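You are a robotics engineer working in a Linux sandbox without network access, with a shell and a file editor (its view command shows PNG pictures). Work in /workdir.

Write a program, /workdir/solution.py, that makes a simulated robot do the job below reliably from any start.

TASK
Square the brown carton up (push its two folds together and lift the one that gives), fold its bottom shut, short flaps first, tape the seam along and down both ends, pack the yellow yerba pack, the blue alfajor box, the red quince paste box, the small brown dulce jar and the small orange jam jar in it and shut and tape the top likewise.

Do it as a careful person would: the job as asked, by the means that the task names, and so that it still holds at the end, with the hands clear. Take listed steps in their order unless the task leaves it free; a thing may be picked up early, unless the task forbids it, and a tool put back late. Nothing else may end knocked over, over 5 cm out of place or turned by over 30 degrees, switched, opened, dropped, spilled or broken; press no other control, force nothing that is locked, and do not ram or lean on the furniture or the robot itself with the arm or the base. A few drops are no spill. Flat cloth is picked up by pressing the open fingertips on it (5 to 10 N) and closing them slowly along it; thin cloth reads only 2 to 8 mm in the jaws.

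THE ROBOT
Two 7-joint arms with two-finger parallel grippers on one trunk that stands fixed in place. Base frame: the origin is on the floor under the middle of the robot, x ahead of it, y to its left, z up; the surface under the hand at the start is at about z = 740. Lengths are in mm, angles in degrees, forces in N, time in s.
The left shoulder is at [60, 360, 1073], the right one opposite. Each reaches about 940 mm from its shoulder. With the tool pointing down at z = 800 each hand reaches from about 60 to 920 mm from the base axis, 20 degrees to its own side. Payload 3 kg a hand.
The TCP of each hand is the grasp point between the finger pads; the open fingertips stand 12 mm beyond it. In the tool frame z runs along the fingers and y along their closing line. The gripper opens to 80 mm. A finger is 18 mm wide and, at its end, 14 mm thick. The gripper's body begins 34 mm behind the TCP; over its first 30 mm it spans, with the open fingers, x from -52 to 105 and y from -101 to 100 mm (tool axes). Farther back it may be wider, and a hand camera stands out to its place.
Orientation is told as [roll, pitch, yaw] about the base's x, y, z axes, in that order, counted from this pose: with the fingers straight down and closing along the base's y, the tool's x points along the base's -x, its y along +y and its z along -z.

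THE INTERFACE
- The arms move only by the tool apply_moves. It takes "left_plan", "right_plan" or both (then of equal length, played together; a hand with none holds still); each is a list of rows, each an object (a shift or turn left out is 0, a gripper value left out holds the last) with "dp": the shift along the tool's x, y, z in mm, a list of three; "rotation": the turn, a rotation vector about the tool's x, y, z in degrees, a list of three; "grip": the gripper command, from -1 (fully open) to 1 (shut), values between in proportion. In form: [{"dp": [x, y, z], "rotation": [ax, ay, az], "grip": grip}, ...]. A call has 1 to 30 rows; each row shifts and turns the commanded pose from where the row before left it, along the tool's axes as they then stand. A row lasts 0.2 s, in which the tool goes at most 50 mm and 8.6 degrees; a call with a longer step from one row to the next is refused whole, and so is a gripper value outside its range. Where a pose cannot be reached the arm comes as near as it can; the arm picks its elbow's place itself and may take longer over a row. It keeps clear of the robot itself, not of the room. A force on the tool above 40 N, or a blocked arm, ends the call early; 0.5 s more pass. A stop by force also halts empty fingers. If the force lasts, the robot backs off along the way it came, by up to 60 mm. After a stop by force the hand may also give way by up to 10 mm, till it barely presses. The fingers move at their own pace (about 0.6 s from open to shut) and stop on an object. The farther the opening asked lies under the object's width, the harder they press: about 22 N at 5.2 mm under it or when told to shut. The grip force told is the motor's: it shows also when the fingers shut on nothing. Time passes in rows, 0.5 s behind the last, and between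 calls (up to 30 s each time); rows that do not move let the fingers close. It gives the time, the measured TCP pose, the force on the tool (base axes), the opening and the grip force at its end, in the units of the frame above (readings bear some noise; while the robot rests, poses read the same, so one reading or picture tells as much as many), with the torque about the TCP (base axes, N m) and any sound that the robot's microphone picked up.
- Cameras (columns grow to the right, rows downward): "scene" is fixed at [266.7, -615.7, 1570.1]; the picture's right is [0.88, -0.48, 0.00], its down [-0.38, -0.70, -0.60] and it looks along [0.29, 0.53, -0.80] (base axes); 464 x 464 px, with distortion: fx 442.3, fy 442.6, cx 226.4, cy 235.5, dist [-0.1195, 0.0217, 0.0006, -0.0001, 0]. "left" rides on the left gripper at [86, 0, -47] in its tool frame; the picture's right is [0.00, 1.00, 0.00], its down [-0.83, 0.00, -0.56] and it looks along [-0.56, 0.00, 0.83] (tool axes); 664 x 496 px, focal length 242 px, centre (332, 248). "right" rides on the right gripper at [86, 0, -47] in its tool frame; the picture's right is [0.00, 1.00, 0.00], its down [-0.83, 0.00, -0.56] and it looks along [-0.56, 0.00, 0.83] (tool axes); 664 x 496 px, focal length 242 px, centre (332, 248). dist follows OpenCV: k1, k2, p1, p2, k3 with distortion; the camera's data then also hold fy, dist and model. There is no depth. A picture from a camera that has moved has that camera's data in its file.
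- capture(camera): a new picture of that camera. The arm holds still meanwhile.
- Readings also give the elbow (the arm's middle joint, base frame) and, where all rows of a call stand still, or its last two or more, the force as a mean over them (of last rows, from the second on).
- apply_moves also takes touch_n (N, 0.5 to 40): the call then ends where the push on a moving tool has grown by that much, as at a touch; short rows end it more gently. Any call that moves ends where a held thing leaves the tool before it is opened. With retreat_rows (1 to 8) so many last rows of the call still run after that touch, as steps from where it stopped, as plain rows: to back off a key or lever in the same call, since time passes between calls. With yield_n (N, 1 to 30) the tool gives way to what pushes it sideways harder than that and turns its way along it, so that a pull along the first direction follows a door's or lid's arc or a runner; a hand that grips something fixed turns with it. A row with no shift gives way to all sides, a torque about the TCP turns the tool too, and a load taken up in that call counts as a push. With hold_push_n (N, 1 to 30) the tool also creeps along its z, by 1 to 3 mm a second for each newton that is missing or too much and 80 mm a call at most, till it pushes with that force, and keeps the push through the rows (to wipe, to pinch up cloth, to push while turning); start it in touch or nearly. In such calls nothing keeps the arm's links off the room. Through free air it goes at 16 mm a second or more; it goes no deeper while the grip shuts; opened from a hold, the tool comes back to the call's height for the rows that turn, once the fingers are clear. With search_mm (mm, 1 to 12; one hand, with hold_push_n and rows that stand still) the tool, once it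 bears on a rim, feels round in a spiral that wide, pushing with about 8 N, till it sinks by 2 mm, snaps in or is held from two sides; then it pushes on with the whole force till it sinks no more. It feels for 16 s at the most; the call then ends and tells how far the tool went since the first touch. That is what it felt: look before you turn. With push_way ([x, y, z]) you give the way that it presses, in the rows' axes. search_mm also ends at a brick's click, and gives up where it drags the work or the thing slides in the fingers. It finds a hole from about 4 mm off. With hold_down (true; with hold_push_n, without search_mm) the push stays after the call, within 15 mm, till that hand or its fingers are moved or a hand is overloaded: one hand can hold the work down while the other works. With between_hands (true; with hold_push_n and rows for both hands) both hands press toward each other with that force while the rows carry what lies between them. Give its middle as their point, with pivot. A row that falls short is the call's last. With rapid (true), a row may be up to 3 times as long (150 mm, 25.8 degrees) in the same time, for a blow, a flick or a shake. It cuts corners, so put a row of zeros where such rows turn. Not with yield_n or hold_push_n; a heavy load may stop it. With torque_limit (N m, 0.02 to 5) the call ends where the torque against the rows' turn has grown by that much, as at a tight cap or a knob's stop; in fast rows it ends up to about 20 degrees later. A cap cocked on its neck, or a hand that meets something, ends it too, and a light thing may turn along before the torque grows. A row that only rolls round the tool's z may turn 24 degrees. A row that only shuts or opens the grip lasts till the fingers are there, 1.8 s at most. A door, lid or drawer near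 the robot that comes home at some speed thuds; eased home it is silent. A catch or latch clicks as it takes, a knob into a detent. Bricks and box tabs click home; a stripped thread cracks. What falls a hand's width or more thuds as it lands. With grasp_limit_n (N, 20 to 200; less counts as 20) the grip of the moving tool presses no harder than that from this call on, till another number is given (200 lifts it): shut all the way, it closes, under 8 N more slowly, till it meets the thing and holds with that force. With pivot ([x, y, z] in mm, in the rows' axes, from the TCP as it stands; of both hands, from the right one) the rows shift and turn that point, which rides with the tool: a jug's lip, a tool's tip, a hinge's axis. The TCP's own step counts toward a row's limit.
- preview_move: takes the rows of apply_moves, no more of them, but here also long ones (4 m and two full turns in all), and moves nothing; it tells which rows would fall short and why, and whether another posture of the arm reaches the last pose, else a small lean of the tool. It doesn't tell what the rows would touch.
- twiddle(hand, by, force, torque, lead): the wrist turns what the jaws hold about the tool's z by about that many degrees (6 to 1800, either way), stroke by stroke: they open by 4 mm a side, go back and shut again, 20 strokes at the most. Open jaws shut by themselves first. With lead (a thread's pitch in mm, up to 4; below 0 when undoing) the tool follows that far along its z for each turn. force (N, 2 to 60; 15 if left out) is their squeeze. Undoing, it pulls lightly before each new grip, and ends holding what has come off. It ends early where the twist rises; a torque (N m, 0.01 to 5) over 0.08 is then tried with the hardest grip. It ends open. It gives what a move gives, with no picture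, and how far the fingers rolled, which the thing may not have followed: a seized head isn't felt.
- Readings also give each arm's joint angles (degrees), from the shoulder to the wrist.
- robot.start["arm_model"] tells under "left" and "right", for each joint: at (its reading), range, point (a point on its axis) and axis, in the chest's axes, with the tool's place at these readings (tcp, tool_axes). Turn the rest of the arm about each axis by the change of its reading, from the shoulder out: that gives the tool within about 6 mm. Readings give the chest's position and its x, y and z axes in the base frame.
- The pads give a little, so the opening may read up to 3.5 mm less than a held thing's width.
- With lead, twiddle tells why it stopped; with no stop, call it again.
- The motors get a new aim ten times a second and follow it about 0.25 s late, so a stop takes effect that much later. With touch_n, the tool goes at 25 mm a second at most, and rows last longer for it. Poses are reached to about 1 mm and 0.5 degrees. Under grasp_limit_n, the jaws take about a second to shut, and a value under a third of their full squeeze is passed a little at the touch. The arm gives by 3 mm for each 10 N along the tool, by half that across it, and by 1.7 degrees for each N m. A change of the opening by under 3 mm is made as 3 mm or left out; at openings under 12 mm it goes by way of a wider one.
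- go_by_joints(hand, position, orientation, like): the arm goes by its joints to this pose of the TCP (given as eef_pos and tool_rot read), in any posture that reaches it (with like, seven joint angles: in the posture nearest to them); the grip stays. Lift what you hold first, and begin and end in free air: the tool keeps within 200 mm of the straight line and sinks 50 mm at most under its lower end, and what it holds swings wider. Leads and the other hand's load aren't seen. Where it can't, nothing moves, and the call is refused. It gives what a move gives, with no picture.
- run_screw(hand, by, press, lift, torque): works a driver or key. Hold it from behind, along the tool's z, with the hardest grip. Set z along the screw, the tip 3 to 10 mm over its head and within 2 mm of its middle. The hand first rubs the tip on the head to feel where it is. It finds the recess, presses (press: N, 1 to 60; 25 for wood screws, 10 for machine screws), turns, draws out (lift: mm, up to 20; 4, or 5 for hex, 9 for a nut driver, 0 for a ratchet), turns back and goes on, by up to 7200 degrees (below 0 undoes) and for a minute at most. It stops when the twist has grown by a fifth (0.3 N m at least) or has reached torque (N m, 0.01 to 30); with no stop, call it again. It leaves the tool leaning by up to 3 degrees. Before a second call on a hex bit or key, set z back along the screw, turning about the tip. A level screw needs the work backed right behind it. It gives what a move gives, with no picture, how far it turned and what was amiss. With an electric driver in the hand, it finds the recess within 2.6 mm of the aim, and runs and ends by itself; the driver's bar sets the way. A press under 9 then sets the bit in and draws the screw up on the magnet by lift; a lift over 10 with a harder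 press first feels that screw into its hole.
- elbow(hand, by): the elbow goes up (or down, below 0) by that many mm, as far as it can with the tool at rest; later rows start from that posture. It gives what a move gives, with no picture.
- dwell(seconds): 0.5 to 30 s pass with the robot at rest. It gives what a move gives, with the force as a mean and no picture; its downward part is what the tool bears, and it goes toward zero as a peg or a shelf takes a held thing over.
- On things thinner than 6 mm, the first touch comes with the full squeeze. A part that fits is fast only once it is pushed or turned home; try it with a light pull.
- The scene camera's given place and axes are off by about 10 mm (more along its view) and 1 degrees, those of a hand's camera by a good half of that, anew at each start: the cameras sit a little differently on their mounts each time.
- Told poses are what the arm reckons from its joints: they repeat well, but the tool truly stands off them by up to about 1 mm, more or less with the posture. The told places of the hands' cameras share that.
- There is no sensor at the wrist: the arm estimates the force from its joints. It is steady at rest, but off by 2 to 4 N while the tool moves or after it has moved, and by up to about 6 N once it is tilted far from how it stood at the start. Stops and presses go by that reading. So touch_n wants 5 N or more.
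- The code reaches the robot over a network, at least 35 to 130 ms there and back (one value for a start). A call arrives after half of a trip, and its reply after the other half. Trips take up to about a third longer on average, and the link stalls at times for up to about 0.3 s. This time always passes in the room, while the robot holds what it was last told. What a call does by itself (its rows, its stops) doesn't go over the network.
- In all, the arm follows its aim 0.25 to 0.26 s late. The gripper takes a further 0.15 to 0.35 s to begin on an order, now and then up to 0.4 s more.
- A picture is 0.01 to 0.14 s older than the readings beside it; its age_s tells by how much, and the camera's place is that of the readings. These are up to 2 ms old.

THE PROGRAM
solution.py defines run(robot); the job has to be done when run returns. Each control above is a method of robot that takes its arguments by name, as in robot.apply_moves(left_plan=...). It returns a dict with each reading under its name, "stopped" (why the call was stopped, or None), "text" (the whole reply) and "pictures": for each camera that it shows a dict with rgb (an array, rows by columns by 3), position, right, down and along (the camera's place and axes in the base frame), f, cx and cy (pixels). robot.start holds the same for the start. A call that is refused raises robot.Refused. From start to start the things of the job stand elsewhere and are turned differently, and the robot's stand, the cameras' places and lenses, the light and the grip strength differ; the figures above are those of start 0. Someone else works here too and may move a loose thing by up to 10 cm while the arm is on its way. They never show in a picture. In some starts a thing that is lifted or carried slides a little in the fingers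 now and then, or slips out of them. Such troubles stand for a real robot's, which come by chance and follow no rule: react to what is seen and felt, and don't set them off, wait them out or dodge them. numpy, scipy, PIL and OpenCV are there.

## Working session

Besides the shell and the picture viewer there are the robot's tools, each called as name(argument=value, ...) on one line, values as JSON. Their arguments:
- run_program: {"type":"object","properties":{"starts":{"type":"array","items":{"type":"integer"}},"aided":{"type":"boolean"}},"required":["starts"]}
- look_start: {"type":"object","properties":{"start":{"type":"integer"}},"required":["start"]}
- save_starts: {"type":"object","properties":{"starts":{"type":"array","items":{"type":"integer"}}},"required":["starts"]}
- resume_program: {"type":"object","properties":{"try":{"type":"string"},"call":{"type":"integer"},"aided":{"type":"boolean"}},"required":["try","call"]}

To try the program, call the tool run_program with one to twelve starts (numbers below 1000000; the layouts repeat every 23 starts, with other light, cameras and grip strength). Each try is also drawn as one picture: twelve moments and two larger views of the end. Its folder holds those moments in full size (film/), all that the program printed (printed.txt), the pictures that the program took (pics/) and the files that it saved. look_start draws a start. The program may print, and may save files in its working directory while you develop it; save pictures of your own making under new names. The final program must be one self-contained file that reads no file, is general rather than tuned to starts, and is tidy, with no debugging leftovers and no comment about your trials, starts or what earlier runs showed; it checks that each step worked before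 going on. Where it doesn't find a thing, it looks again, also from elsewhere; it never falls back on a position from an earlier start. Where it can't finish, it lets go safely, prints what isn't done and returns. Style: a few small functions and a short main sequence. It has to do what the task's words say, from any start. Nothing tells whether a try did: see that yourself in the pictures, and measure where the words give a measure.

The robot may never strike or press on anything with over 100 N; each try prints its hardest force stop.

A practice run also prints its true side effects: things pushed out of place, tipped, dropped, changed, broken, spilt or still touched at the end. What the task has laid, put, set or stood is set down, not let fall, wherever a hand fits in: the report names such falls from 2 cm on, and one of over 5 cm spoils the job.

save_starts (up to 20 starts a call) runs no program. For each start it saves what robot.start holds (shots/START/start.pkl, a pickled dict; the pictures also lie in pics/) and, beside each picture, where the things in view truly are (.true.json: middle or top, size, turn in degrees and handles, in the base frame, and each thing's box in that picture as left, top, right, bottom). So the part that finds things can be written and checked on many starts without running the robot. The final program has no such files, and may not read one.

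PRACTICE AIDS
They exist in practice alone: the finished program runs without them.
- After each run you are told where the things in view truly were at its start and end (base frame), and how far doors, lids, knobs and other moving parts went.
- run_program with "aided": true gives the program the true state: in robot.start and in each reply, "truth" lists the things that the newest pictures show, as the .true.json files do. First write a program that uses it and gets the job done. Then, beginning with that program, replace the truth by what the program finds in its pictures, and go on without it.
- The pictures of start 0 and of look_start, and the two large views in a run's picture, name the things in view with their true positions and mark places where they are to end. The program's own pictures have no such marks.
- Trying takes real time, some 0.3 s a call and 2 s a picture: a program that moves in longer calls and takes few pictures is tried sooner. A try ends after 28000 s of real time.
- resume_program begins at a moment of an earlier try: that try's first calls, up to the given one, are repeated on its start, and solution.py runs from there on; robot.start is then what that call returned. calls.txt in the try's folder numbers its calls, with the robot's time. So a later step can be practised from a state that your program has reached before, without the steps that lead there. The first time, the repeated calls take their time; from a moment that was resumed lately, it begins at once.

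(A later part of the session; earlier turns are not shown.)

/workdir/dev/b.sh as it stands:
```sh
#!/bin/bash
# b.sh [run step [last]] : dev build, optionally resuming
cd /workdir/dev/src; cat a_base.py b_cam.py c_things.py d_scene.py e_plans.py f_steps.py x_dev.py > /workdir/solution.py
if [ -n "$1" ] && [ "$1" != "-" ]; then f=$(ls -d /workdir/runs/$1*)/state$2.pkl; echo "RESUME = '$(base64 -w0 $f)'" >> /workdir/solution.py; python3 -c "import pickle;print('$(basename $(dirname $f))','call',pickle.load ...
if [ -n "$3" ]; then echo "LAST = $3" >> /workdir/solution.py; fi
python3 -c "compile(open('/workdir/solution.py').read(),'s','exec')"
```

```bash
cd /workdir/dev/src; cat f_steps.py x_dev.py
```

```text
# ---------------------------------------------------------------- the steps

def scatter(xs, ys, yaws):
    return np.random.default_rng(0).uniform(*np.array([xs, ys, yaws]).T, (1200, 3))


def squaring_site(scene):
    """Where the flat carton can be opened and taken up; the place where it lies is preferred."""
    here = np.array([*scene.carton.pose[:2, 3], heading(scene.carton.pose)])
    places = np.vstack([here, scatter((max(scene.edge + 70, 420), 700), (-330, -50), (-30, 30))])
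    costs = 0.03 * norm((places - here) * [1, 1, 3]) + 8 * (np.arange(len(places)) > 0) + 0.1 * np.maximum(510 - places[:, 0], 0)
    tube = shift(0, -slid(90))
    room = np.vstack([swept([shift(0, -slid(a))], skin(tube_parts(a)[:1])) for a in (2, 135)])
    return scene.choose_site(places, costs, [squaring_strokes(0), standing_up_strokes(tube, 80, tube @ rz(90))[:4]], room,
                             skin(tube_parts(2)[:1]))


def make_room(scene):
    for _ in range(3):
        site = squaring_site(scene)
        if apart(site, scene.carton.pose) < 8:
            return
        strokes = drag_strokes(scene.carton.pose, site)
        scene.reach(strokes, 80)
        scene.rig.follow(strokes)
        scene.expect(site)


def square(scene):
    rig, carton = scene.rig, scene.carton
    scene.expect()
    if carton.shape[0] < 10:
        make_room(scene)
    if carton.shape[0] < 68:
        start = carton.shape[0] * (carton.shape[0] > 10)
        strokes = at(carton.pose, squaring_strokes(start))
        scene.reach(strokes, 80)
        rig.grip(['left'], 50)
        rig.follow(strokes[:4])
        rig.move(strokes[4][1], strokes[4][0], touch_n=8)
        rig.follow(strokes[5:])
        scene.expect(carton.pose @ shift(0, slid(start) - slid(90)), shape=(80,))
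    require(68 <= carton.shape[0] < 110, 'the carton has not stayed square')


def turn_over(scene, strokes, opening):
    rig = scene.rig
    scene.reach(strokes, opening)
    rig.follow(strokes[:2])
    free = rig.force['left'] - rig.force['right']
    rig.follow(strokes[2:3])
    require(norm(rig.force['left'] - rig.force['right'] - free) > 6, 'the hands do not hold the carton')
    rig.follow(strokes[3:])


def stand_up(scene):
    carton = scene.carton
    places = scatter((max(scene.edge + 100, 450), 650), (-260, -80), (70, 100))
    costs = 0.03 * norm((places - [530, -170, 85]) * [1, 1, 3]) + 0.3 * np.maximum(scene.edge + 135 - places[:, 0], 0)
    tasks = [standing_up_strokes(rz(-90), 90, np.eye(4))[4:], bottom_ends_strokes()]
    site = scene.choose_site(places, costs, tasks, np.array([[0, 0, z, 150] for z in (30, 130)]))
    turn_over(scene, standing_up_strokes(carton.pose, carton.shape[0], site), 70)
    scene.expect(site, standing(BOTTOM_UP), (0, 0, 0, 0))


def fold_bottom_ends(scene):
    strokes = at(scene.carton.pose, bottom_ends_strokes())
    scene.reach(strokes, 80)
    scene.rig.follow(strokes)
    scene.expect(shape=(0, 0, 86, 86))
    require(min(scene.carton.shape[2:]) > 60, 'a short bottom flap has not stayed down')


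def working_site(scene, height):
    """Where the upper flaps can be worked; the seam points at the right shoulder, which keeps the arms apart."""
    def bearing(places): return np.degrees(np.arctan2(places[:, 1] - SHOULDER[1], places[:, 0] - SHOULDER[0]))
    carton = scene.carton
    places = scatter((max(scene.edge + 102, 390), max(scene.edge + 140, 590)), (-300, -40), (-12, 22))
    places[:, 2] += bearing(places)
    places[0] = *carton.pose[:2, 3], heading(carton.pose)
    costs = 0.02 * norm(places[:, :2] - [520, -160]) + 0.15 * np.maximum(scene.edge + 145 - places[:, 0], 0)
    costs += 0.03 * np.maximum(places[:, 2] - bearing(places) - 5, 0) ** 2 + 4 * (np.arange(len(places)) > 0)
    tasks = [taping_strokes(height), holding_strokes(height)]
    if height == BOTTOM_UP:
        tasks, flaps = tasks + [bottom_sides_strokes(), flipping_strokes()], (0, 0, 0, 0)
    else:
        sides, flaps = top_sides_strokes(), (-70, -70, 0, 0)
        tasks += [spreading_strokes(), top_ends_strokes() + sides[2:5:2], sides[:2],
                  *(packing_strokes(name, PACKING[name][1][0]) for name in GOODS)]
    guns = swept([pose @ inv(GUN_GRASP) for pose in joined(tasks[0])['right']], GUN_BALLS)
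    room = np.vstack([guns, skin(standing(UPRIGHT)(*flaps))])
    return scene.choose_site(places, costs, tasks, room, skin(carton.model(*carton.shape)[:1]))


def slide(scene, height):
    rig, carton = scene.rig, scene.carton
    site = working_site(scene, height)
    if apart(site, carton.pose) < 8:
        return
    strokes = max((sliding_strokes(carton.pose, site, height, camera) for camera in (0, 180)),
                  key=lambda strokes: best_chain('left', joined(strokes)['left'], scene.blocks(carton))[0])
    scene.reach(strokes, 45)
    rig.follow(strokes[:1])
    rig.grip(['left'], 0, 20)
    rig.follow(strokes[1:2])
    rig.grip(['left'], 30)
    rig.follow(strokes[2:])
    scene.expect(site)
    require(apart(carton.pose, site) < 30, 'the carton has not followed the hand')


def fold_bottom_sides(scene):
    strokes = at(scene.carton.pose, bottom_sides_strokes())
    scene.reach(strokes, 50)
    scene.rig.follow(strokes)
    scene.expect(shape=(53, 53, 88, 88))
    require(min(scene.carton.shape[:2]) > 35, 'a long bottom flap has not stayed folded')


def hover(scene, thing, hand, choose, opening):
    """Brings a hand over a thing and makes sure that it is still there. Returns the chosen poses: over it, at it, ..."""
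    thing.on_table = True
    for _ in range(5):
        (poses, *details), seen = choose(), thing.pose
        scene.approach([(40, {hand: poses})], opening, *scene.others(scene.things['leaflet'], scene.carton))
        scene.find(thing, [scene.look(hand)], [hand])
        if norm(thing.pose[:3, 3] - seen[:3, 3]) < 12 and apart(scene.rig.pose[hand], poses[0]) < 10:
            return [thing.pose @ inv(seen) @ pose for pose in poses], *details
    raise Trouble(f'the {thing.name} is not where it was seen')


def pick_up(scene, thing, hand, poses, width, body, limit):
    """Follows the poses, and shuts the fingers on the thing at the last but one."""
    rig, grasp = scene.rig, poses[-2]
    rig.move({hand: poses[:-1]}, 18)
    rig.grip([hand], 0, limit)
    require(abs(rig.opening[hand] - width) < 6, f'the fingers have missed the {thing.name}')
    scene.held[hand], thing.on_table = (thing, grasp, rig.opening[hand]), False
    rig.load[hand] = [swept([inv(grasp) @ thing.pose], body)]
    rig.move({hand: poses[-1:]}, 20)


def release(scene, hand):
    rig = scene.rig
    rig.grip([hand], rig.opening[hand] + (10 if hand == 'left' else 35))
    scene.held.pop(hand)
    rig.load[hand] = ()


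def put_back(scene, hand):
    """Sets the held thing down where it was taken from."""
    rig, (thing, grasp, _) = scene.rig, scene.held[hand]
    rig.travel(hand, [raised(grasp, 120), grasp], scene.blocks())
    rig.move({hand: [raised(grasp, 15)]}, 20)
    rig.move({hand: [raised(grasp, -8)]}, 4, touch_n=6)
    rig.grip([hand], rig.opening[hand] + 10)
    rig.grip([hand], 0, 20)                     # straightens what has twisted in the fingers
    release(scene, hand)
    thing.on_table = True
    rig.nudge([hand], (0, 0, 110))


def fetch_gun(scene):
    def choose():
        return [[gun.pose @ shift(-45, -17, 160) @ DOWN, *(raised(gun.pose @ GUN_GRASP, h) for h in (60, 0, 130))]]
    gun = scene.gun
    pick_up(scene, gun, 'right', *hover(scene, gun, 'right', choose, 55), 21, GUN_BALLS, 200)


def tape_shares(views, pose, height):
    """How much of the seam, and of the way down the near and the far end, is redder than the card on both sides."""
    def redder(view, line):
        rgb = pick(view.smooth, view.project(apply(pose, line[:, None] + box([0], (-44, 0, 44), [0])))) + 0.01
        red = np.log(rgb[..., 0] / rgb[..., 1])
        return red[:, 1] - red[:, ::2].max(1) > 0.05

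    ends = [box([x], [0], range(height - 30, height - 3, 2)) for x in (-124, 124)]
    lines = zip([box(range(-114, 115, 3), [0], [height + 4]), *ends], ((0, 0, 1), (-1, 0, 0), (1, 0, 0)))
    return [np.mean(np.any([redder(view, line) for view in views
                            if (apply(inv(pose), view.pose[:3, 3]) - line[0]) @ normal > 0], 0)) for line, normal in lines]


def lay_tape(scene, height):
    """One strip; the left hand keeps the flaps down and the carton in its place."""
    rig, carton = scene.rig, scene.carton
    strokes, holds = at(carton.pose, taping_strokes(height)), at(carton.pose, holding_strokes(height))
    scene.reach(holds, 80)
    rig.follow(holds[:2])
    scene.approach(strokes, None, carton)
    require(any('rip' in rig.follow(at(carton.pose, taping_strokes(height, press)[:2])) for press in (0, 5, 10)),
            'the tape does not stick')
    rig.follow(strokes[2:3])
    rig.move(strokes[3][1], strokes[3][0], touch_n=7)
    longer = rig.pose['right'][2, 3] - strokes[3][1]['right'][0][2, 3] - 9.5     # the touch tells how the gun is held
    strokes = at(carton.pose, taping_strokes(height, longer=longer))
    rig.follow([holds[1], strokes[4], holds[2], strokes[5], *holds[3:5], *strokes[6:], holds[5]])


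def tape(scene, height):
    fetch_gun(scene)
    lay_tape(scene, height)
    put_back(scene, 'right')
    views = scene.expect(shape=(90, 90, 90, 90))
    require(min(scene.carton.shape[:2]) > 78, 'the tape does not hold the flaps shut')
    seam, *ends = tape_shares(views, scene.carton.pose, height)
    require(seam > 0.93 and min(ends) > 0.7, 'the tape does not run along the seam and down both ends')


def flip(scene):
    carton = scene.carton
    turn_over(scene, at(carton.pose, flipping_strokes()), 50)
    views = scene.expect(None, standing(UPRIGHT), (0, 0, 0, 0))
    if tape_shares(views, carton.pose, BOTTOM_UP)[0] > 0.7:
        carton.model, carton.shape = standing(BOTTOM_UP), (90, 90, 90, 90)
        raise Trouble('the carton is still bottom up')


def spread(scene):
    strokes = at(scene.carton.pose, spreading_strokes())
    scene.reach(strokes, 50)
    scene.rig.follow(strokes)
    scene.expect(shape=(-32, -32, 0, 0))
    require(max(scene.carton.shape[:2]) < -20, 'a long top flap has not stayed out of the way')


def choose_grasp(scene, thing):
    """The best way to take a good so that it can be packed: the hand's poses, and the hold for the carton."""
    _, length, width, height = GOODS[thing.name]
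    hand = np.vstack([HAND_BALLS[HAND_BALLS[:, 2] < -20], [(0, side * (width / 2 + 15), z, 10) for side in (-1, 1) for z in (3, -15)]])
    found = []
    for rank, hold in enumerate(PACKING[thing.name][1]):
        inside = best_chain('left', joined(at(scene.carton.pose, packing_strokes(thing.name, hold)))['left'], [])[0]
        for yaw in range(0, 360, 180 if length > width else 20):
            for lean in (0, 6, -6, 12, -12):
                grasp = thing.pose @ place(0, 0, TRAY_FLOOR + height - GRIP_DEPTH - abs(lean) / 4, yaw) @ rx(lean) @ ry(hold[1]) @ DOWN
                poses = [grasp @ shift(0, 0, -75), grasp, shift(-20, 10, 110) @ grasp]
                room = 10 + 2 * least_gap(swept(poses[:2], hand), scene.blocks(thing, scene.things['tray']))
                found.append((min(inside, room, 20), abs(lean) / 2 + 1.5 * rank, poses, hold))
    best = (-999,)
    for hope, cost, poses, hold in sorted(found, key=lambda f: f[1] - f[0]):
        if hope - cost > best[0]:
            best = max(best, (min(hope, best_chain('left', poses, [])[0]) - cost, poses, hold), key=lambda f: f[0])
    return best[1:]


def seen_inside(view, pose, name):
    """How well the best patch in the carton shows the top of this good."""
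    colour, _, width, height = GOODS[name]
    patches = box(range(-100, 101, 5), range(-60, 61, 5), [3.5 + height])[:, None] + drum(0, 0, width / 2 - 8, [0])
    return pick(view.likeness(colour), view.project(apply(pose, patches))).mean(1).max()


def is_packed(scene, name):
    scene.rig.grip(['left'], 80)
    views = [scene.look(hand) for hand in HANDS]
    scene.find(scene.carton, views)
    return seen_inside(views[0], scene.carton.pose, name) > 0.55


def pack(scene, name):
    rig, carton, thing = scene.rig, scene.carton, scene.things[name]
    _, length, width, height = GOODS[name]
    if not thing.on_table:                      # it has left the fingers in an earlier attempt, perhaps in the carton
        scene.approach(at(carton.pose, [(30, {'left': [slot(0, 270, 0, 0, 18, -1)]})]), 80)
        if is_packed(scene, name):
            return
    poses, hold = hover(scene, thing, 'left', lambda: choose_grasp(scene, thing), width + 18)
    body = np.array([(side * (length - width) / 2, 0, TRAY_FLOOR + height / 2, 40) for side in (-1, 0, 1)])
    pick_up(scene, thing, 'left', poses, width - 2, body, 20)
    strokes = at(carton.pose, packing_strokes(name, hold))
    scene.approach(strokes, None, carton)
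    rig.follow(strokes[:1])
    rig.move(strokes[1][1], 3, touch_n=6)
    require(rig.opening['left'] > width - 10, f'the {name} has left the fingers')
    release(scene, 'left')
    rig.move({'left': [rig.aim['left'] @ shift(0, 0, -25)]}, 15)
    rig.follow(strokes[2:3])
    if PACKING[name][2]:
        rig.grip(['left'], 0)
        rig.follow(at(carton.pose, shoving_strokes(name, hold[2])))
        for share in (0.5, 1, 0.5):
            rig.grip(['left'], share * PACKING[name][3])
    rig.follow(strokes[3:])
    require(is_packed(scene, name), f'the {name} is not in the carton')


def fold_top(scene):
    rig, carton = scene.rig, scene.carton
    scene.expect()
    ends, sides = at(carton.pose, top_ends_strokes()), at(carton.pose, top_sides_strokes())
    scene.reach(ends + sides[2:5:2], 80)
    rig.follow(ends)
    scene.approach(sides[:2] + sides[3:4], 50, carton)
    rig.follow(sides[:4])
    rig.grip(['left'], 50)
    rig.follow(sides[4:])
    scene.expect(shape=(50, 50, 60, 60))
    require(min(carton.shape[:2]) > 25, 'a long top flap has not stayed folded')


STEPS = [('look round', Scene.survey), ('square the carton', square), ('stand it bottom up', stand_up),
         ('fold the short bottom flaps', fold_bottom_ends), ('slide it round', slide, BOTTOM_UP),
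         ('fold the long bottom flaps', fold_bottom_sides), ('tape the bottom', tape, BOTTOM_UP), ('turn it upright', flip),
         ('slide it into reach', slide, UPRIGHT), ('open the top', spread),
         *((f'pack the {name}', pack, name) for name in GOODS), ('shut the top', fold_top),
         ('tape the top', tape, UPRIGHT)]


def let_go(scene):
    """Puts back what the hands still hold, and takes them up from the work."""
    rig = scene.rig
    rig.rest(1)
    for hand in HANDS:
        if hand in scene.held and rig.opening[hand] < scene.held[hand][2] - 6:
            release(scene, hand)
        if hand not in scene.held:
            rig.grip([hand], max(rig.opening[hand], 30))
            rig.move({hand: [rig.pose[hand] @ shift(0, 0, -20)]}, 10)
    for hand in HANDS:
        rig.nudge([hand], (0, 0, np.clip(TABLE + 300 - rig.pose[hand][2, 3], 0, 200)), step=15)
    for hand in list(scene.held):
        put_back(scene, hand)


def succeeds(scene, name, step, *details):
    """Tries a step up to four times, with a new look at the carton after each failure."""
    for attempt in range(4):
        try:
            if attempt and scene.carton.on_table:
                scene.expect()
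            step(scene, *details)
            return True
        except Trouble as trouble:
            print(f'Trying to {name}: {trouble}.')
        try:
            let_go(scene)
        except Trouble as trouble:
            print(f'Letting go: {trouble}.')
    return False


def run(robot):
    scene = Scene(Rig(robot))
    for k, step in enumerate(STEPS):
        if not succeeds(scene, *step):
            print('Not done:', ', '.join(name for name, *_ in STEPS[k:]))
            return
    print('The carton is packed and taped.')


import json, pickle, base64, time, traceback
np.set_printoptions(suppress=True, precision=1, linewidth=200)
TRUE = {'carton': 'brown carton', 'leaflet': 'carton leaflet', 'tape gun': 'red tape gun', 'tray': 'green parts tray', 'yerba pack': 'yellow yerba pack', 'alfajor box': 'blue alfajor box',
        'quince box': 'red quince paste box', 'dulce jar': 'small brown dulce jar', 'jam jar': 'small orange jam jar'}
LOG = open('log.txt', 'w')
def log(*a): print(*a, file=LOG, flush=True)
class Spy:
    def __init__(self, robot, n):
        self.r, self.start, self.Refused, self.n, self.T, self.seen, self.pics = robot, robot.start, robot.Refused, n, {}, {}, {}
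        self.note(robot.start); self.fmax = 0
    def note(self, rep):
        self.last = rep; self.grip = rep.get('right_grip_force', getattr(self, 'grip', 0))
        for t in rep.get('truth', []): self.T[t['name']] = t; self.seen[t['name']] = self.n
    def __getattr__(self, name):
        def call(**k):
            self.n += 1; rep = getattr(self.r, name)(**k); self.note(rep)
            if name == 'capture': self.pics[self.n] = dict(self.T)
            else:
                f = [np.round(rep[h + '_wrist_force']).astype(int).tolist() for h in HANDS]; self.fmax = max(self.fmax, *norm(np.array(f)))
                heard = [l for l in rep['text'].splitlines() if l.startswith('heard')]
                log(' ', self.n, name[:5], *[str(np.round(rep[h + '_joint angles']).astype(int).tolist()).replace(' ', '') for h in HANDS if h + '_plan' in k and name == 'apply_moves'], ''.join(h[0] for h in HANDS if h + '_plan' in k) or k.get('hand', ''), *[str(x).replace(' ', '') for x in f], rep['left_opening'], rep['right_opening'], (rep['stopped'] or '')[:150], *heard)
            return rep
        return call
def flaps(T):
    return ' '.join(n.split()[3][0].upper() + n.split()[2][0] + f"{t['now']:.0f}" for n, t in sorted(T.items(), key=lambda i: i[0].split()[::-1]) if n.startswith('brown carton') and n.endswith('flap') and 'now' in t) + \
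        ''.join(f" w{t['now']:.0f}" for n, t in T.items() if n == 'brown carton left wall' and 'now' in t)
_spot, _find = Scene.spot, Scene.find
def spot(self, thing, views, anywhere):
    RECORDS.append(dict(dump(self, 0), name=thing.name, anywhere=anywhere, truth=dict(self.rig.robot.T), seen=dict(self.rig.robot.seen), views=[v.tag for v in views]))
    r = _spot(self, thing, views, anywhere); self.qs.append(round(float(r[2]), 2)); return r
RECORDS, _look = [], Scene.look
def look(self, hand):
    v = _look(self, hand); v.tag = (len(self.rig.robot.pics), hand, cv2.imencode('.png', v.robot)[1].tobytes()); return v
Scene.look = look
def find(self, thing, views=None, hands=HANDS):
    self.qs = []; spy = self.rig.robot
    try: return _find(self, thing, views, hands)
    finally:
        t = spy.T.get(TRUE[thing.name]); err = ''
        if t and thing.pose is not None:
            d = apply(inv(thing.pose), t['centre'])[:2]; a = wrap(t['yaw'] - heading(thing.pose), 180)
            if thing.name == 'carton':
                if thing.model is tube_parts: a = wrap(a + 90, 180)
                else:
                    w = [apply(inv(thing.pose), spy.T[n]['centre'])[:2] for n in ('brown carton', 'brown carton back wall', 'brown carton left wall', 'brown carton right wall') if spy.n - spy.seen.get(n, -9) < 2]
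                    d = np.mean([p - np.sign(p) * ([0, 81.75] if abs(p[1]) > abs(p[0]) else [121.75, 0]) for p in w], 0) if w else d
            err = f"err {d} {0 if 'jar' in thing.name else a:.1f}" + (f" age{spy.n - spy.seen[t['name']]}" if spy.n - spy.seen[t['name']] > 1 else '')
        log('F', spy.n, thing.name, None if thing.pose is None else np.round([*thing.pose[:2, 3], heading(thing.pose)]), np.round(thing.shape) if len(thing.shape) else '', self.qs, err, flaps(spy.T) if thing.name == 'carton' else '')
Scene.spot, Scene.find = spot, find
_cs = Scene.choose_site
def cs(self, *a):
    s = _cs(self, *a); log('SITE', np.round([*s[:2, 3], heading(s)])); return s
Scene.choose_site = cs
_move = Rig.move
def _loud_move(self, plan, *a, **k):
    try: return _move(self, plan, *a, **k)
    except Trouble: log('TROUBLE', [l[:260] for l in self.reply['text'].splitlines() if 'short' in l or 'stop' in l][:2], self.q['left'].round(), self.q['right'].round(), [np.round(self.gaps(h, self.q[h][None], [])).ravel().tolist() for h in HANDS]); raise
Rig.move = _loud_move
def dump(scene, k):
    return dict(k=k, n=scene.rig.robot.n, edge=scene.edge, cams={h: (c.mount, c.gain) for h, c in scene.cameras.items()}, things={n: (t.pose if t.on_table or n == 'carton' else None, t.shape) for n, t in scene.things.items()},
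                last={n: t.pose for n, t in scene.things.items()}, height=None if scene.carton.model is tube_parts else scene.carton.model(0, 0, 0, 0)[0][:, 2].max(), aim=scene.rig.aim)
def restore(scene, S):
    scene.edge, scene.top = S['edge'], TABLE; scene.rig.aim = S['aim']
    for h, c in scene.cameras.items(): c.mount, c.gain = S['cams'][h]
    for n, t in scene.things.items(): t.pose, t.shape = S['things'][n]; t.on_table = t.pose is not None
    if S['height']: scene.carton.model = standing(int(S['height']))
def logged(f):
    def g(*a):
        r = f(*a); log('V', f.__name__, np.round(np.array(r, float), 2).tolist()); return r
    return g
tape_shares, seen_inside = logged(tape_shares), logged(seen_inside)
def in_hand(rig):
    if not IN_HAND: return
    spy = rig.robot; spy.capture(camera='right'); t = spy.T['red tape gun']; G = inv(rig.pose['right'] @ inv(GUN_GRASP))
    log('G', spy.n, apply(G, t['centre']) - [0, 0, 29], apply(G, t['handles'][0]) - [-93, -17, 29], 'grip', spy.grip)
_follow = Rig.follow
def follow(self, strokes):
    heard = _follow(self, strokes)
    if len(self.load['right']) and any('right' in plan for _, plan in strokes): in_hand(self)
    return heard
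Rig.follow = follow
_reach = Scene.reach
def reach(self, *a):
    self.qs = []; _reach(self, *a); log('R', self.qs)
Scene.reach = reach
RESUME, LAST, IN_HAND = None, 99, True
def run(robot):
    S = RESUME and pickle.loads(base64.b64decode(RESUME))
    spy = Spy(robot, S['n'] if S else 0); scene = Scene(Rig(spy)); t0 = time.time()
    if S: restore(scene, S)
    def loud(step):
        def f(*a):
            try: step(*a)
            except Trouble as e: log('RETRY', spy.n, e); raise
        return f
    try:
        for k, (name, step, *details) in enumerate(STEPS):
            if S and k < S['k']: continue
            if k > LAST: break
            pickle.dump(dump(scene, k), open(f'state{k}.pkl', 'wb')); log('STEP', k, name, spy.n); spy.fmax = 0
            require(succeeds(scene, name, loud(step), *details), 'gave up')
            log('DONE', k, f'fmax {spy.fmax:.0f}')
        print('all done', spy.n, round(time.time() - t0))
    except Exception as e:
        log('FAILED', '' if isinstance(e, Trouble) else traceback.format_exc()[-900:]); print('failed at', name, spy.n, repr(e)[:200])
        for c in ('left', 'right', 'scene'): spy.capture(camera=c)
    open('npics.txt', 'w').write(str(len(spy.pics)))
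    pickle.dump(RECORDS, open('records.pkl', 'wb'))
_ts = taping_strokes
def taping_strokes(height, press=0, longer=0):
    if longer or press: log('L', press, round(longer, 1))
    return _ts(height, press, longer)
```

```bash
cd /workdir/dev; cat g2.py; timeout 500 python3 g2.py 17 2>&1 | tail -40
```

```text
from mock import *
import mock
st=sys.argv[1]; Scene.start=st; r=Mock(int(st)); r.G={}; 
_am=Mock.apply_moves
def am(s,**k):
    rep=_am(s,**k)
    if hasattr(s,'rig'):
        rig=s.rig; (A,ra),(B,rb)=(balls(h,s.q[h][None],rig.load[h]) for h in HANDS); d=norm(A[0][:,None]-B[0])-ra[:,None]-rb; i,j=np.unravel_index(d.argmin(),d.shape)
        if d.min()<12:
            C=inv(SC[0].carton.pose); print(s.step,[h for h in HANDS if h+'_plan' in k],round(d.min()),i-len(ra),j-len(rb),apply(C,A[0][i]).round(),apply(C,B[0][j]).round(),'tcp',*[apply(C,s.p[h][:3,3]).round() for h in HANDS],s.q['left'].round())
    return rep
Mock.apply_moves=am
SC=[]; _i=Scene.__init__
def init(s,rig): _i(s,rig); SC.append(s)
Scene.__init__=init
run(r)
  (408 -172 49) g4 m[19,19,26,3,99] 3sfoldlaps ['left'] -24 -6 -1 [-30. 302. 467.] [-138.  338.  443.] tcp [  0. 127. 329.] [-214.  -84.  352.] [-12. -49.  72. 141.  61.  40. -20.]
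foldlaps ['right'] -24 -6 -1 [-30. 302. 467.] [-138.  338.  443.] tcp [  0. 127. 329.] [-214.  -84.  352.] [-12. -49.  72. 141.  61.  40. -20.]
foldlaps ['right'] 3 -5 -1 [-35. 378. 485.] [-166.  324.  505.] tcp [  0. 127. 329.] [-244. -110.  368.] [-12. -49.  72. 141.  61.  40. -20.]
  (466 -129 49) g21 m[23,19,33,10,53,41] 4stape top ['right'] -4 -7 -1 [-60. 190. 418.] [-154.  181.  485.] tcp [-60. 190. 211.] [-215.    0.  243.] [-14. -13.  76. 142.  19.  43.  96.]
The carton is packed and taped.
```

```bash
cd /workdir/dev; ./b.sh
```

```text
(no output)
```

run_program(starts=[17,9,14,15,16,0,1,3,4,18,19,20], aided=true)

```text
start 17: the program ran to its end; ended at 817 s after 581 calls; force stops 2, the hardest at 41 N; side effects: none; picture: runs/074_start17/film.png
truly, at the start (base frame, mm): brown carton middle [474.0, -175.0, 742.0], turned -94.0 degrees; yellow yerba pack middle [486.0, 148.0, 775.0], turned 109.0 degrees; brown carton inside top [429.0, -172.0, 823.0], turned -94.0 degrees; blue alfajor box middle [399.0, 118.0, 771.0], turned 109.0 degrees; red quince paste box middle [614.0, 192.0, 767.0], turned 109.0 degrees; small brown dulce jar middle [574.0, 123.0, 779.0], turned 109.0 degrees; small orange jam jar middle [540.0, 222.0, 779.0], turned 109.0 degrees; carton leaflet middle [724.0, -236.0, 873.0], turned -89.0 degrees; brown carton front top flap middle [565.0, -181.0, 742.0], turned to 0.0 degrees (shut 90.0, open 0.0); brown carton left top flap middle [564.0, -141.0, 748.0], turned to 0.0 degrees (shut 90.0, open 0.0); brown carton back top flap middle [555.0, -340.0, 751.0], turned to 0.0 degrees (shut 90.0, open 0.0); brown carton left wall middle [477.0, -135.0, 748.0], turned to 2.0 degrees (shut 90.0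, open 0.0); brown carton back wall middle [464.0, -335.0, 751.0], turned to 178.0 degrees (shut 90.0, open 0.0); brown carton left bottom flap middle [389.0, -129.0, 748.0], turned to 0.0 degrees (shut 90.0, open 0.0); brown carton front bottom flap middle [383.0, -169.0, 742.0], turned to 0.0 degrees (shut 90.0, open 0.0); brown carton back bottom flap middle [372.0, -329.0, 751.0], turned to 0.0 degrees (shut 90.0, open 0.0)
truly, at the end (base frame, mm): brown carton middle [328.0, -135.0, 863.0], turned -41.0 degrees; yellow yerba pack middle [486.0, 148.0, 775.0], turned 109.0 degrees; brown carton inside top [362.0, -222.0, 865.0], turned -41.0 degrees; blue alfajor box middle [399.0, 118.0, 771.0], turned 109.0 degrees; red quince paste box middle [614.0, 192.0, 767.0], turned 109.0 degrees; small brown dulce jar middle [574.0, 123.0, 779.0], turned 109.0 degrees; small orange jam jar middle [540.0, 222.0, 779.0], turned 109.0 degrees; brown carton left bottom flap middle [359.0, -223.0, 945.0], turned to 89.9 degrees (shut 90.0, open 0.0); brown carton left wall middle [389.0, -187.0, 985.0], turned to 89.2 degrees (shut 90.0, open 0.0); brown carton left top flap middle [446.0, -121.0, 985.0], turned to 1.0 degrees (shut 90.0, open 0.0); brown carton back bottom flap middle [389.0, -254.0, 863.0], turned to 90.1 degrees (shut 90.0, open 0.0); brown carton back wall middle [453.0, -242.0, 864.0], turned to 90.8 degrees (shut 90.0, open 0.0); brown carton front bottom flap middle [327.0, -200.0, 864.0], turned to 90.2 degrees (shut 90.0, open 0.0); brown carton front top flap middle [388.0, -66.0, 863.0], turned to 0.5 degrees (shut 90.0, open 0.0); brown carton back top flap middle [512.0, -172.0, 864.0], turned to 0.7 degrees (shut 90.0, open 0.0); brown carton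 right bottom flap middle [361.0, -225.0, 782.0], turned to 89.9 degrees (shut 90.0, open 0.0)
truly, parts that move: brown carton front top flap turns from 90 (shut) to 0 (open) degrees: 0 at the start, -0.4 to 1.4 on the way, 0.5 at the end; brown carton left top flap turns from 90 (shut) to 0 (open) degrees: 0 at the start, 0 to 2.1 on the way, 1 at the end; brown carton back top flap turns from 90 (shut) to 0 (open) degrees: 0 at the start, -0.1 to 2 on the way, 0.7 at the end; brown carton left wall turns from 90 (shut) to 0 (open) degrees: 2 at the start, 2 to 133.8 on the way, 89.2 at the end; brown carton back wall turns from 90 (shut) to 0 (open) degrees: 178 at the start, 46.2 to 178 on the way, 90.8 at the end; brown carton left bottom flap turns from 90 (shut) to 0 (open) degrees: 0 at the start, 0 to 161.6 on the way, 89.9 at the end; brown carton front bottom flap turns from 90 (shut) to 0 (open) degrees: 0 at the start, -0.2 to 90.3 on the way, 90.2 at the end; brown carton back bottom flap turns from 90 (shut) to 0 (open) degrees: 0 at the start, 0 to 90.2 on the way, 90.1 at the end
Trying to tape the bottom: an arm fell short of its aim.
Letting go: an arm fell short of its aim.
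Trying to tape the bottom: an arm fell short of its aim.
Letting go: an arm fell short of its aim.
Trying to turn it upright: stopped in row 3 (right hand): the force on the tool passed its limit at 40 N (the readings are from after the stop); the commanded pose is now the measured one.
Trying to turn it upright: stopped in row 23 (left hand): the force on the tool passed its limit at 41 N (the readings are from after the stop); the commanded pose is now the measured one.
Trying to turn it upright: a place is out of the left arm's reach.
Trying to turn it upright: a place is out of the left arm's reach.
failed at turn it upright 578 Trouble('gave up')

start 9: the program ran to its end; ended at 767 s after 566 calls; force stops 1, the hardest at 40 N; side effects: none; picture: runs/074_start9/film.png
truly, at the start (base frame, mm): brown carton middle [413.0, -165.0, 742.0], turned -79.0 degrees; yellow yerba pack middle [558.0, 169.0, 775.0], turned 101.0 degrees; brown carton inside top [370.0, -174.0, 823.0], turned -79.0 degrees; blue alfajor box middle [468.0, 151.0, 771.0], turned 101.0 degrees; red quince paste box middle [690.0, 196.0, 767.0], turned 101.0 degrees; small brown dulce jar middle [642.0, 133.0, 779.0], turned 101.0 degrees; small orange jam jar middle [621.0, 235.0, 779.0], turned 101.0 degrees; brown carton back top flap middle [532.0, -306.0, 751.0], turned to 0.0 degrees (shut 90.0, open 0.0); carton leaflet middle [721.0, -226.0, 873.0], turned -84.0 degrees; brown carton right top flap middle [536.0, -346.0, 745.0], turned to -0.0 degrees (shut 90.0, open 0.0); brown carton back wall middle [443.0, -323.0, 751.0], turned to 178.0 degrees (shut 90.0, open 0.0); green parts tray middle [571.0, 172.0, 746.0], turned 101.0 degrees; brown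 carton right wall middle [450.0, -362.0, 745.0], turned to 2.0 degrees (shut 90.0, open 0.0); brown carton front top flap middle [503.0, -149.0, 742.0], turned to 0.0 degrees (shut 90.0, open 0.0); brown carton left top flap middle [492.0, -110.0, 748.0], turned to 0.0 degrees (shut 90.0, open 0.0); brown carton back bottom flap middle [353.0, -339.0, 751.0], turned to 0.0 degrees (shut 90.0, open 0.0)
truly, at the end (base frame, mm): brown carton middle [395.0, -74.0, 792.0], turned 49.0 degrees; yellow yerba pack middle [558.0, 169.0, 775.0], turned 101.0 degrees; blue alfajor box middle [468.0, 151.0, 771.0], turned 101.0 degrees; red quince paste box middle [690.0, 196.0, 767.0], turned 101.0 degrees; small brown dulce jar middle [642.0, 133.0, 779.0], turned 101.0 degrees; small orange jam jar middle [621.0, 235.0, 779.0], turned 101.0 degrees; brown carton back top flap middle [519.0, -179.0, 884.0], turned to 1.0 degrees (shut 90.0, open 0.0); brown carton front top flap middle [395.0, -74.0, 884.0], turned to 0.1 degrees (shut 90.0, open 0.0); brown carton left top flap middle [378.0, -219.0, 880.0], turned to -0.0 degrees (shut 90.0, open 0.0); brown carton right top flap middle [537.0, -34.0, 880.0], turned to -0.0 degrees (shut 90.0, open 0.0); brown carton back wall middle [520.0, -180.0, 792.0], turned to 90.6 degrees (shut 90.0, open 0.0); brown carton left wall middle [378.0, -219.0, 792.0], turned to 89.4 degrees (shut 90.0, open 0.0); brown carton right wall middle [537.0, -35.0, 792.0], turned to 89.4 degrees (shut 90.0, open 0.0); brown carton back bottom flap middle [489.0, -153.0, 742.0], turned to 90.2 degrees (shut 90.0, open 0.0); brown carton left bottom flap middle [404.0, -188.0, 746.0], turned to 90.0 degrees (shut 90.0, open 0.0); brown carton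 right bottom flap middle [511.0, -65.0, 746.0], turned to 90.0 degrees (shut 90.0, open 0.0)
truly, parts that move: brown carton back top flap turns from 90 (shut) to 0 (open) degrees: 0 at the start, 0 to 1.7 on the way, 1 at the end; brown carton right top flap turns from 90 (shut) to 0 (open) degrees: -0 at the start, -0 to -0 on the way, -0 at the end; brown carton back wall turns from 90 (shut) to 0 (open) degrees: 178 at the start, 45.9 to 178 on the way, 90.6 at the end; brown carton right wall turns from 90 (shut) to 0 (open) degrees: 2 at the start, 2 to 134.1 on the way, 89.4 at the end; brown carton front top flap turns from 90 (shut) to 0 (open) degrees: 0 at the start, 0 to 1.9 on the way, 0.1 at the end; brown carton left top flap turns from 90 (shut) to 0 (open) degrees: 0 at the start, 0 to 0 on the way, -0 at the end; brown carton back bottom flap turns from 90 (shut) to 0 (open) degrees: 0 at the start, 0 to 90.3 on the way, 90.2 at the end; brown carton left wall turns from 90 (shut) to 0 (open) degrees: 2 at the start, 2 to 134.1 on the way, 89.4 at the end
Trying to square the carton: stopped in row 3 (right hand): the force on the tool passed its limit at 40 N (the readings are from after the stop); the commanded pose is now the measured one.
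Trying to tape the bottom: an arm fell short of its aim.
Letting go: an arm fell short of its aim.
Trying to open the top: an arm fell short of its aim.
Trying to open the top: an arm fell short of its aim.
Trying to open the top: an arm fell short of its aim.
Trying to open the top: an arm fell short of its aim.
Letting go: an arm fell short of its aim.
failed at open the top 563 Trouble('gave up')

start 14: the program ran to its end; ended at 443 s after 340 calls; force stops 0; side effects: none; picture: runs/074_start14/film.png
truly, at the start (base frame, mm): brown carton middle [587.0, -199.0, 742.0], turned -96.0 degrees; yellow yerba pack middle [553.0, 86.0, 775.0], turned -77.0 degrees; brown carton inside top [542.0, -195.0, 823.0], turned -96.0 degrees; blue alfajor box middle [643.0, 107.0, 771.0], turned -77.0 degrees; red quince paste box middle [421.0, 56.0, 767.0], turned -77.0 degrees; small brown dulce jar middle [468.0, 120.0, 779.0], turned -77.0 degrees; small orange jam jar middle [491.0, 19.0, 779.0], turned -77.0 degrees; brown carton back bottom flap middle [479.0, -349.0, 751.0], turned to 0.0 degrees (shut 90.0, open 0.0); brown carton back wall middle [570.0, -358.0, 751.0], turned to 178.0 degrees (shut 90.0, open 0.0); green parts tray middle [540.0, 83.0, 746.0], turned -77.0 degrees; brown carton back top flap middle [661.0, -368.0, 751.0], turned to 0.0 degrees (shut 90.0, open 0.0); brown carton front bottom flap middle [496.0, -190.0, 742.0], turned to 0.0 degrees (shut 90.0, open 0.0); brown carton left bottom flap middle [504.0, -151.0, 748.0], turned to 0.0 degrees (shut 90.0, open 0.0); brown carton left wall middle [591.0, -159.0, 748.0], turned to 2.0 degrees (shut 90.0, open 0.0); brown carton front top flap middle [677.0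, -209.0, 742.0], turned to 0.0 degrees (shut 90.0, open 0.0); red tape gun middle [550.0, -625.0, 769.0], turned 19.0 degrees
truly, at the end (base frame, mm): brown carton middle [508.0, -168.0, 871.0], turned -155.0 degrees; yellow yerba pack middle [553.0, 86.0, 775.0], turned -77.0 degrees; brown carton inside top [543.0, -242.0, 916.0], turned -155.0 degrees; blue alfajor box middle [643.0, 107.0, 771.0], turned -77.0 degrees; red quince paste box middle [421.0, 56.0, 767.0], turned -77.0 degrees; small brown dulce jar middle [468.0, 120.0, 779.0], turned -77.0 degrees; small orange jam jar middle [491.0, 19.0, 779.0], turned -77.0 degrees; red tape gun middle [552.0, -635.0, 769.0], turned 22.0 degrees; brown carton front bottom flap middle [520.0, -193.0, 952.0], turned to 42.8 degrees (shut 90.0, open 0.0); brown carton left bottom flap middle [616.0, -207.0, 920.0], turned to 87.0 degrees (shut 90.0, open 0.0); brown carton left wall middle [653.0, -190.0, 871.0], turned to 89.5 degrees (shut 90.0, open 0.0); brown carton back bottom flap middle [565.0, -292.0, 952.0], turned to 42.8 degrees (shut 90.0, open 0.0); brown carton right bottom flap middle [469.0, -277.0, 920.0], turned to 87.0 degrees (shut 90.0, open 0.0); brown carton left top flap middle [653.0, -190.0, 784.0], turned to 0.0 degrees (shut 90.0, open 0.0); brown carton back wall middle [577.0, -317.0, 871.0], turned to 90.5 degrees (shut 90.0, open 0.0); brown carton front top flap middle [509.0, -169.0, 780.0], turned to 1.0 degrees (shut 90.0, open 0.0)
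truly, parts that move: brown carton back bottom flap turns from 90 (shut) to 0 (open) degrees: 0 at the start, 0 to 87.1 on the way, 42.8 at the end; brown carton back wall turns from 90 (shut) to 0 (open) degrees: 178 at the start, 46 to 178 on the way, 90.5 at the end; brown carton back top flap turns from 90 (shut) to 0 (open) degrees: 0 at the start, -0.3 to 1.4 on the way, 1.2 at the end; brown carton front bottom flap turns from 90 (shut) to 0 (open) degrees: 0 at the start, -0.1 to 86.8 on the way, 42.8 at the end; brown carton left bottom flap turns from 90 (shut) to 0 (open) degrees: 0 at the start, 0 to 161.4 on the way, 87 at the end; brown carton left wall turns from 90 (shut) to 0 (open) degrees: 2 at the start, 2 to 134 on the way, 89.5 at the end; brown carton front top flap turns from 90 (shut) to 0 (open) degrees: 0 at the start, 0 to 1 on the way, 1 at the end; brown carton left top flap turns from 90 (shut) to 0 (open) degrees: 0 at the start, 0 to 0 on the way, 0 at the end
Trying to tape the bottom: a place is out of the left arm's reach.
Trying to tape the bottom: stopped in row 5 (right hand): the held thing left the tool; the commanded pose is now the measured one.
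Trying to tape the bottom: a place is out of the left arm's reach.
Trying to tape the bottom: a place is out of the left arm's reach.
failed at tape the bottom 337 Trouble('gave up')

start 15: the program ran to its end; ended at 675 s after 479 calls; force stops 0; side effects: none; picture: runs/074_start15/film.png
truly, at the start (base frame, mm): brown carton middle [577.0, -167.0, 742.0], turned -92.0 degrees; yellow yerba pack middle [550.0, 122.0, 775.0], turned 83.0 degrees; brown carton inside top [532.0, -165.0, 823.0], turned -92.0 degrees; blue alfajor box middle [459.0, 133.0, 771.0], turned 83.0 degrees; red quince paste box middle [684.0, 106.0, 767.0], turned 83.0 degrees; small brown dulce jar middle [618.0, 61.0, 779.0], turned 83.0 degrees; small orange jam jar middle [631.0, 165.0, 779.0], turned 83.0 degrees; brown carton back wall middle [572.0, -327.0, 751.0], turned to 178.0 degrees (shut 90.0, open 0.0); brown carton back top flap middle [663.0, -329.0, 751.0], turned to 0.0 degrees (shut 90.0, open 0.0); brown carton left wall middle [578.0, -127.0, 748.0], turned to 2.0 degrees (shut 90.0, open 0.0); brown carton front top flap middle [668.0, -169.0, 742.0], turned to 0.0 degrees (shut 90.0, open 0.0); brown carton left top flap middle [665.0, -129.0, 748.0], turned to 0.0 degrees (shut 90.0, open 0.0); brown carton back bottom flap middle [481.0, -324.0, 751.0], turned to 0.0 degrees (shut 90.0, open 0.0); brown carton front bottom flap middle [485.0, -164.0, 742.0], turned to 0.0 degrees (shut 90.0, open 0.0); brown carton left bottom flap middle [490.0, -124.0, 748.0], turned to 0.0 degrees (shut 90.0, open 0.0); carton leaflet middle [865.0, -348.0, 873.0], turned -100.0 degrees
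truly, at the end (base frame, mm): brown carton middle [527.0, -75.0, 792.0], turned 27.0 degrees; yellow yerba pack middle [542.0, 137.0, 775.0], turned 82.0 degrees; blue alfajor box middle [459.0, 133.0, 771.0], turned 83.0 degrees; red quince paste box middle [684.0, 106.0, 767.0], turned 83.0 degrees; small brown dulce jar middle [618.0, 61.0, 779.0], turned 83.0 degrees; small orange jam jar middle [631.0, 165.0, 779.0], turned 83.0 degrees; brown carton back top flap middle [602.0, -220.0, 884.0], turned to 0.7 degrees (shut 90.0, open 0.0); brown carton front top flap middle [527.0, -75.0, 884.0], turned to -0.1 degrees (shut 90.0, open 0.0); brown carton right top flap middle [673.0, -92.0, 880.0], turned to -0.0 degrees (shut 90.0, open 0.0); brown carton left top flap middle [456.0, -204.0, 880.0], turned to 0.0 degrees (shut 90.0, open 0.0); brown carton back wall middle [602.0, -221.0, 792.0], turned to 90.3 degrees (shut 90.0, open 0.0); brown carton right wall middle [673.0, -93.0, 792.0], turned to 89.7 degrees (shut 90.0, open 0.0); brown carton left wall middle [456.0, -204.0, 792.0], turned to 89.7 degrees (shut 90.0, open 0.0); brown carton back bottom flap middle [584.0, -185.0, 742.0], turned to 90.1 degrees (shut 90.0, open 0.0); brown carton front bottom flap middle [546.0, -112.0, 742.0], turned to 90.2 degrees (shut 90.0, open 0.0); brown carton right bottom flap middle [637.0, -111.0, 746.0], turned to 90.0 degrees (shut 90.0, open 0.0)
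truly, parts that move: brown carton back wall turns from 90 (shut) to 0 (open) degrees: 178 at the start, 45.7 to 178 on the way, 90.3 at the end; brown carton back top flap turns from 90 (shut) to 0 (open) degrees: 0 at the start, -0.4 to 0.9 on the way, 0.7 at the end; brown carton left wall turns from 90 (shut) to 0 (open) degrees: 2 at the start, 2 to 134.3 on the way, 89.7 at the end; brown carton front top flap turns from 90 (shut) to 0 (open) degrees: 0 at the start, -0.1 to 1.8 on the way, -0.1 at the end; brown carton left top flap turns from 90 (shut) to 0 (open) degrees: 0 at the start, 0 to 0 on the way, 0 at the end; brown carton back bottom flap turns from 90 (shut) to 0 (open) degrees: 0 at the start, 0 to 90.1 on the way, 90.1 at the end; brown carton front bottom flap turns from 90 (shut) to 0 (open) degrees: 0 at the start, 0 to 90.3 on the way, 90.2 at the end; brown carton left bottom flap turns from 90 (shut) to 0 (open) degrees: 0 at the start, 0 to 161.1 on the way, 89.9 at the end
Trying to open the top: an arm fell short of its aim.
Trying to open the top: an arm fell short of its aim.
Trying to open the top: an arm fell short of its aim.
Trying to open the top: an arm fell short of its aim.
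failed at open the top 476 Trouble('gave up')

start 16: the program ran to its end; ended at 465 s after 343 calls; force stops 0; side effects: none; picture: runs/074_start16/film.png
truly, at the start (base frame, mm): brown carton middle [663.0, -274.0, 742.0], turned -64.0 degrees; yellow yerba pack middle [664.0, 43.0, 775.0], turned 180.0 degrees; brown carton inside top [623.0, -293.0, 823.0], turned -64.0 degrees; blue alfajor box middle [664.0, -49.0, 771.0], turned 180.0 degrees; red quince paste box middle [664.0, 178.0, 767.0], turned 180.0 degrees; small brown dulce jar middle [716.0, 118.0, 779.0], turned 180.0 degrees; small orange jam jar middle [612.0, 118.0, 779.0], turned 180.0 degrees; green parts tray middle [664.0, 56.0, 746.0], turned 180.0 degrees; brown carton left bottom flap middle [567.0, -276.0, 748.0], turned to 0.0 degrees (shut 90.0, open 0.0); brown carton front bottom flap middle [581.0, -314.0, 742.0], turned to 0.0 degrees (shut 90.0, open 0.0); brown carton left wall middle [646.0, -238.0, 748.0], turned to 2.0 degrees (shut 90.0, open 0.0); brown carton back bottom flap middle [651.0, -458.0, 751.0], turned to 0.0 degrees (shut 90.0, open 0.0); brown carton left top flap middle [724.0, -200.0, 748.0], turned to 0.0 degrees (shut 90.0, open 0.0); brown carton back wall middle [733.0, -418.0, 751.0], turned to 178.0 degrees (shut 90.0, open 0.0); brown carton front top flap middle [745.0, -234.0, 742.0], turned to 0.0 degrees (shut 90.0, open 0.0); brown carton back top flap middle [815.0, -378.0, 751.0], turned to 0.0 degrees (shut 90.0, open 0.0)
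truly, at the end (base frame, mm): brown carton middle [526.0, -149.0, 871.0], turned -158.0 degrees; yellow yerba pack middle [664.0, 43.0, 775.0], turned 180.0 degrees; brown carton inside top [557.0, -225.0, 916.0], turned -158.0 degrees; blue alfajor box middle [664.0, -49.0, 771.0], turned 180.0 degrees; red quince paste box middle [664.0, 178.0, 767.0], turned 180.0 degrees; small brown dulce jar middle [716.0, 118.0, 779.0], turned 180.0 degrees; small orange jam jar middle [612.0, 118.0, 779.0], turned 180.0 degrees; red tape gun middle [677.0, -651.0, 769.0], turned 9.0 degrees; brown carton front bottom flap middle [536.0, -175.0, 952.0], turned to 42.9 degrees (shut 90.0, open 0.0); brown carton left bottom flap middle [632.0, -194.0, 920.0], turned to 86.8 degrees (shut 90.0, open 0.0); brown carton left wall middle [669.0, -179.0, 871.0], turned to 89.6 degrees (shut 90.0, open 0.0); brown carton back bottom flap middle [577.0, -276.0, 952.0], turned to 42.8 degrees (shut 90.0, open 0.0); brown carton right bottom flap middle [482.0, -256.0, 920.0], turned to 86.8 degrees (shut 90.0, open 0.0); brown carton left top flap middle [669.0, -179.0, 784.0], turned to 0.0 degrees (shut 90.0, open 0.0); green parts tray middle [664.0, 56.0, 746.0], turned 180.0 degrees; brown carton front top flap middle [526.0, -150.0, 780.0], turned to 0.8 degrees (shut 90.0, open 0.0)
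truly, parts that move: brown carton left bottom flap turns from 90 (shut) to 0 (open) degrees: 0 at the start, 0 to 161.9 on the way, 86.8 at the end; brown carton front bottom flap turns from 90 (shut) to 0 (open) degrees: 0 at the start, -0.1 to 87.2 on the way, 42.9 at the end; brown carton left wall turns from 90 (shut) to 0 (open) degrees: 2 at the start, 2 to 134.2 on the way, 89.6 at the end; brown carton back bottom flap turns from 90 (shut) to 0 (open) degrees: 0 at the start, 0 to 87 on the way, 42.8 at the end; brown carton left top flap turns from 90 (shut) to 0 (open) degrees: 0 at the start, 0 to 0 on the way, 0 at the end; brown carton back wall turns from 90 (shut) to 0 (open) degrees: 178 at the start, 45.8 to 178 on the way, 90.4 at the end; brown carton front top flap turns from 90 (shut) to 0 (open) degrees: 0 at the start, 0 to 0.8 on the way, 0.8 at the end; brown carton back top flap turns from 90 (shut) to 0 (open) degrees: 0 at the start, -0.2 to 1.6 on the way, 0.9 at the end
Trying to tape the bottom: a place is out of the left arm's reach.
Trying to tape the bottom: a place is out of the left arm's reach.
Trying to tape the bottom: a place is out of the left arm's reach.
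Trying to tape the bottom: a place is out of the left arm's reach.
failed at tape the bottom 340 Trouble('gave up')

start 0: the program ran to its end; ended at 1122 s after 768 calls; force stops 0; side effects: none; picture: runs/074_start0/film.png
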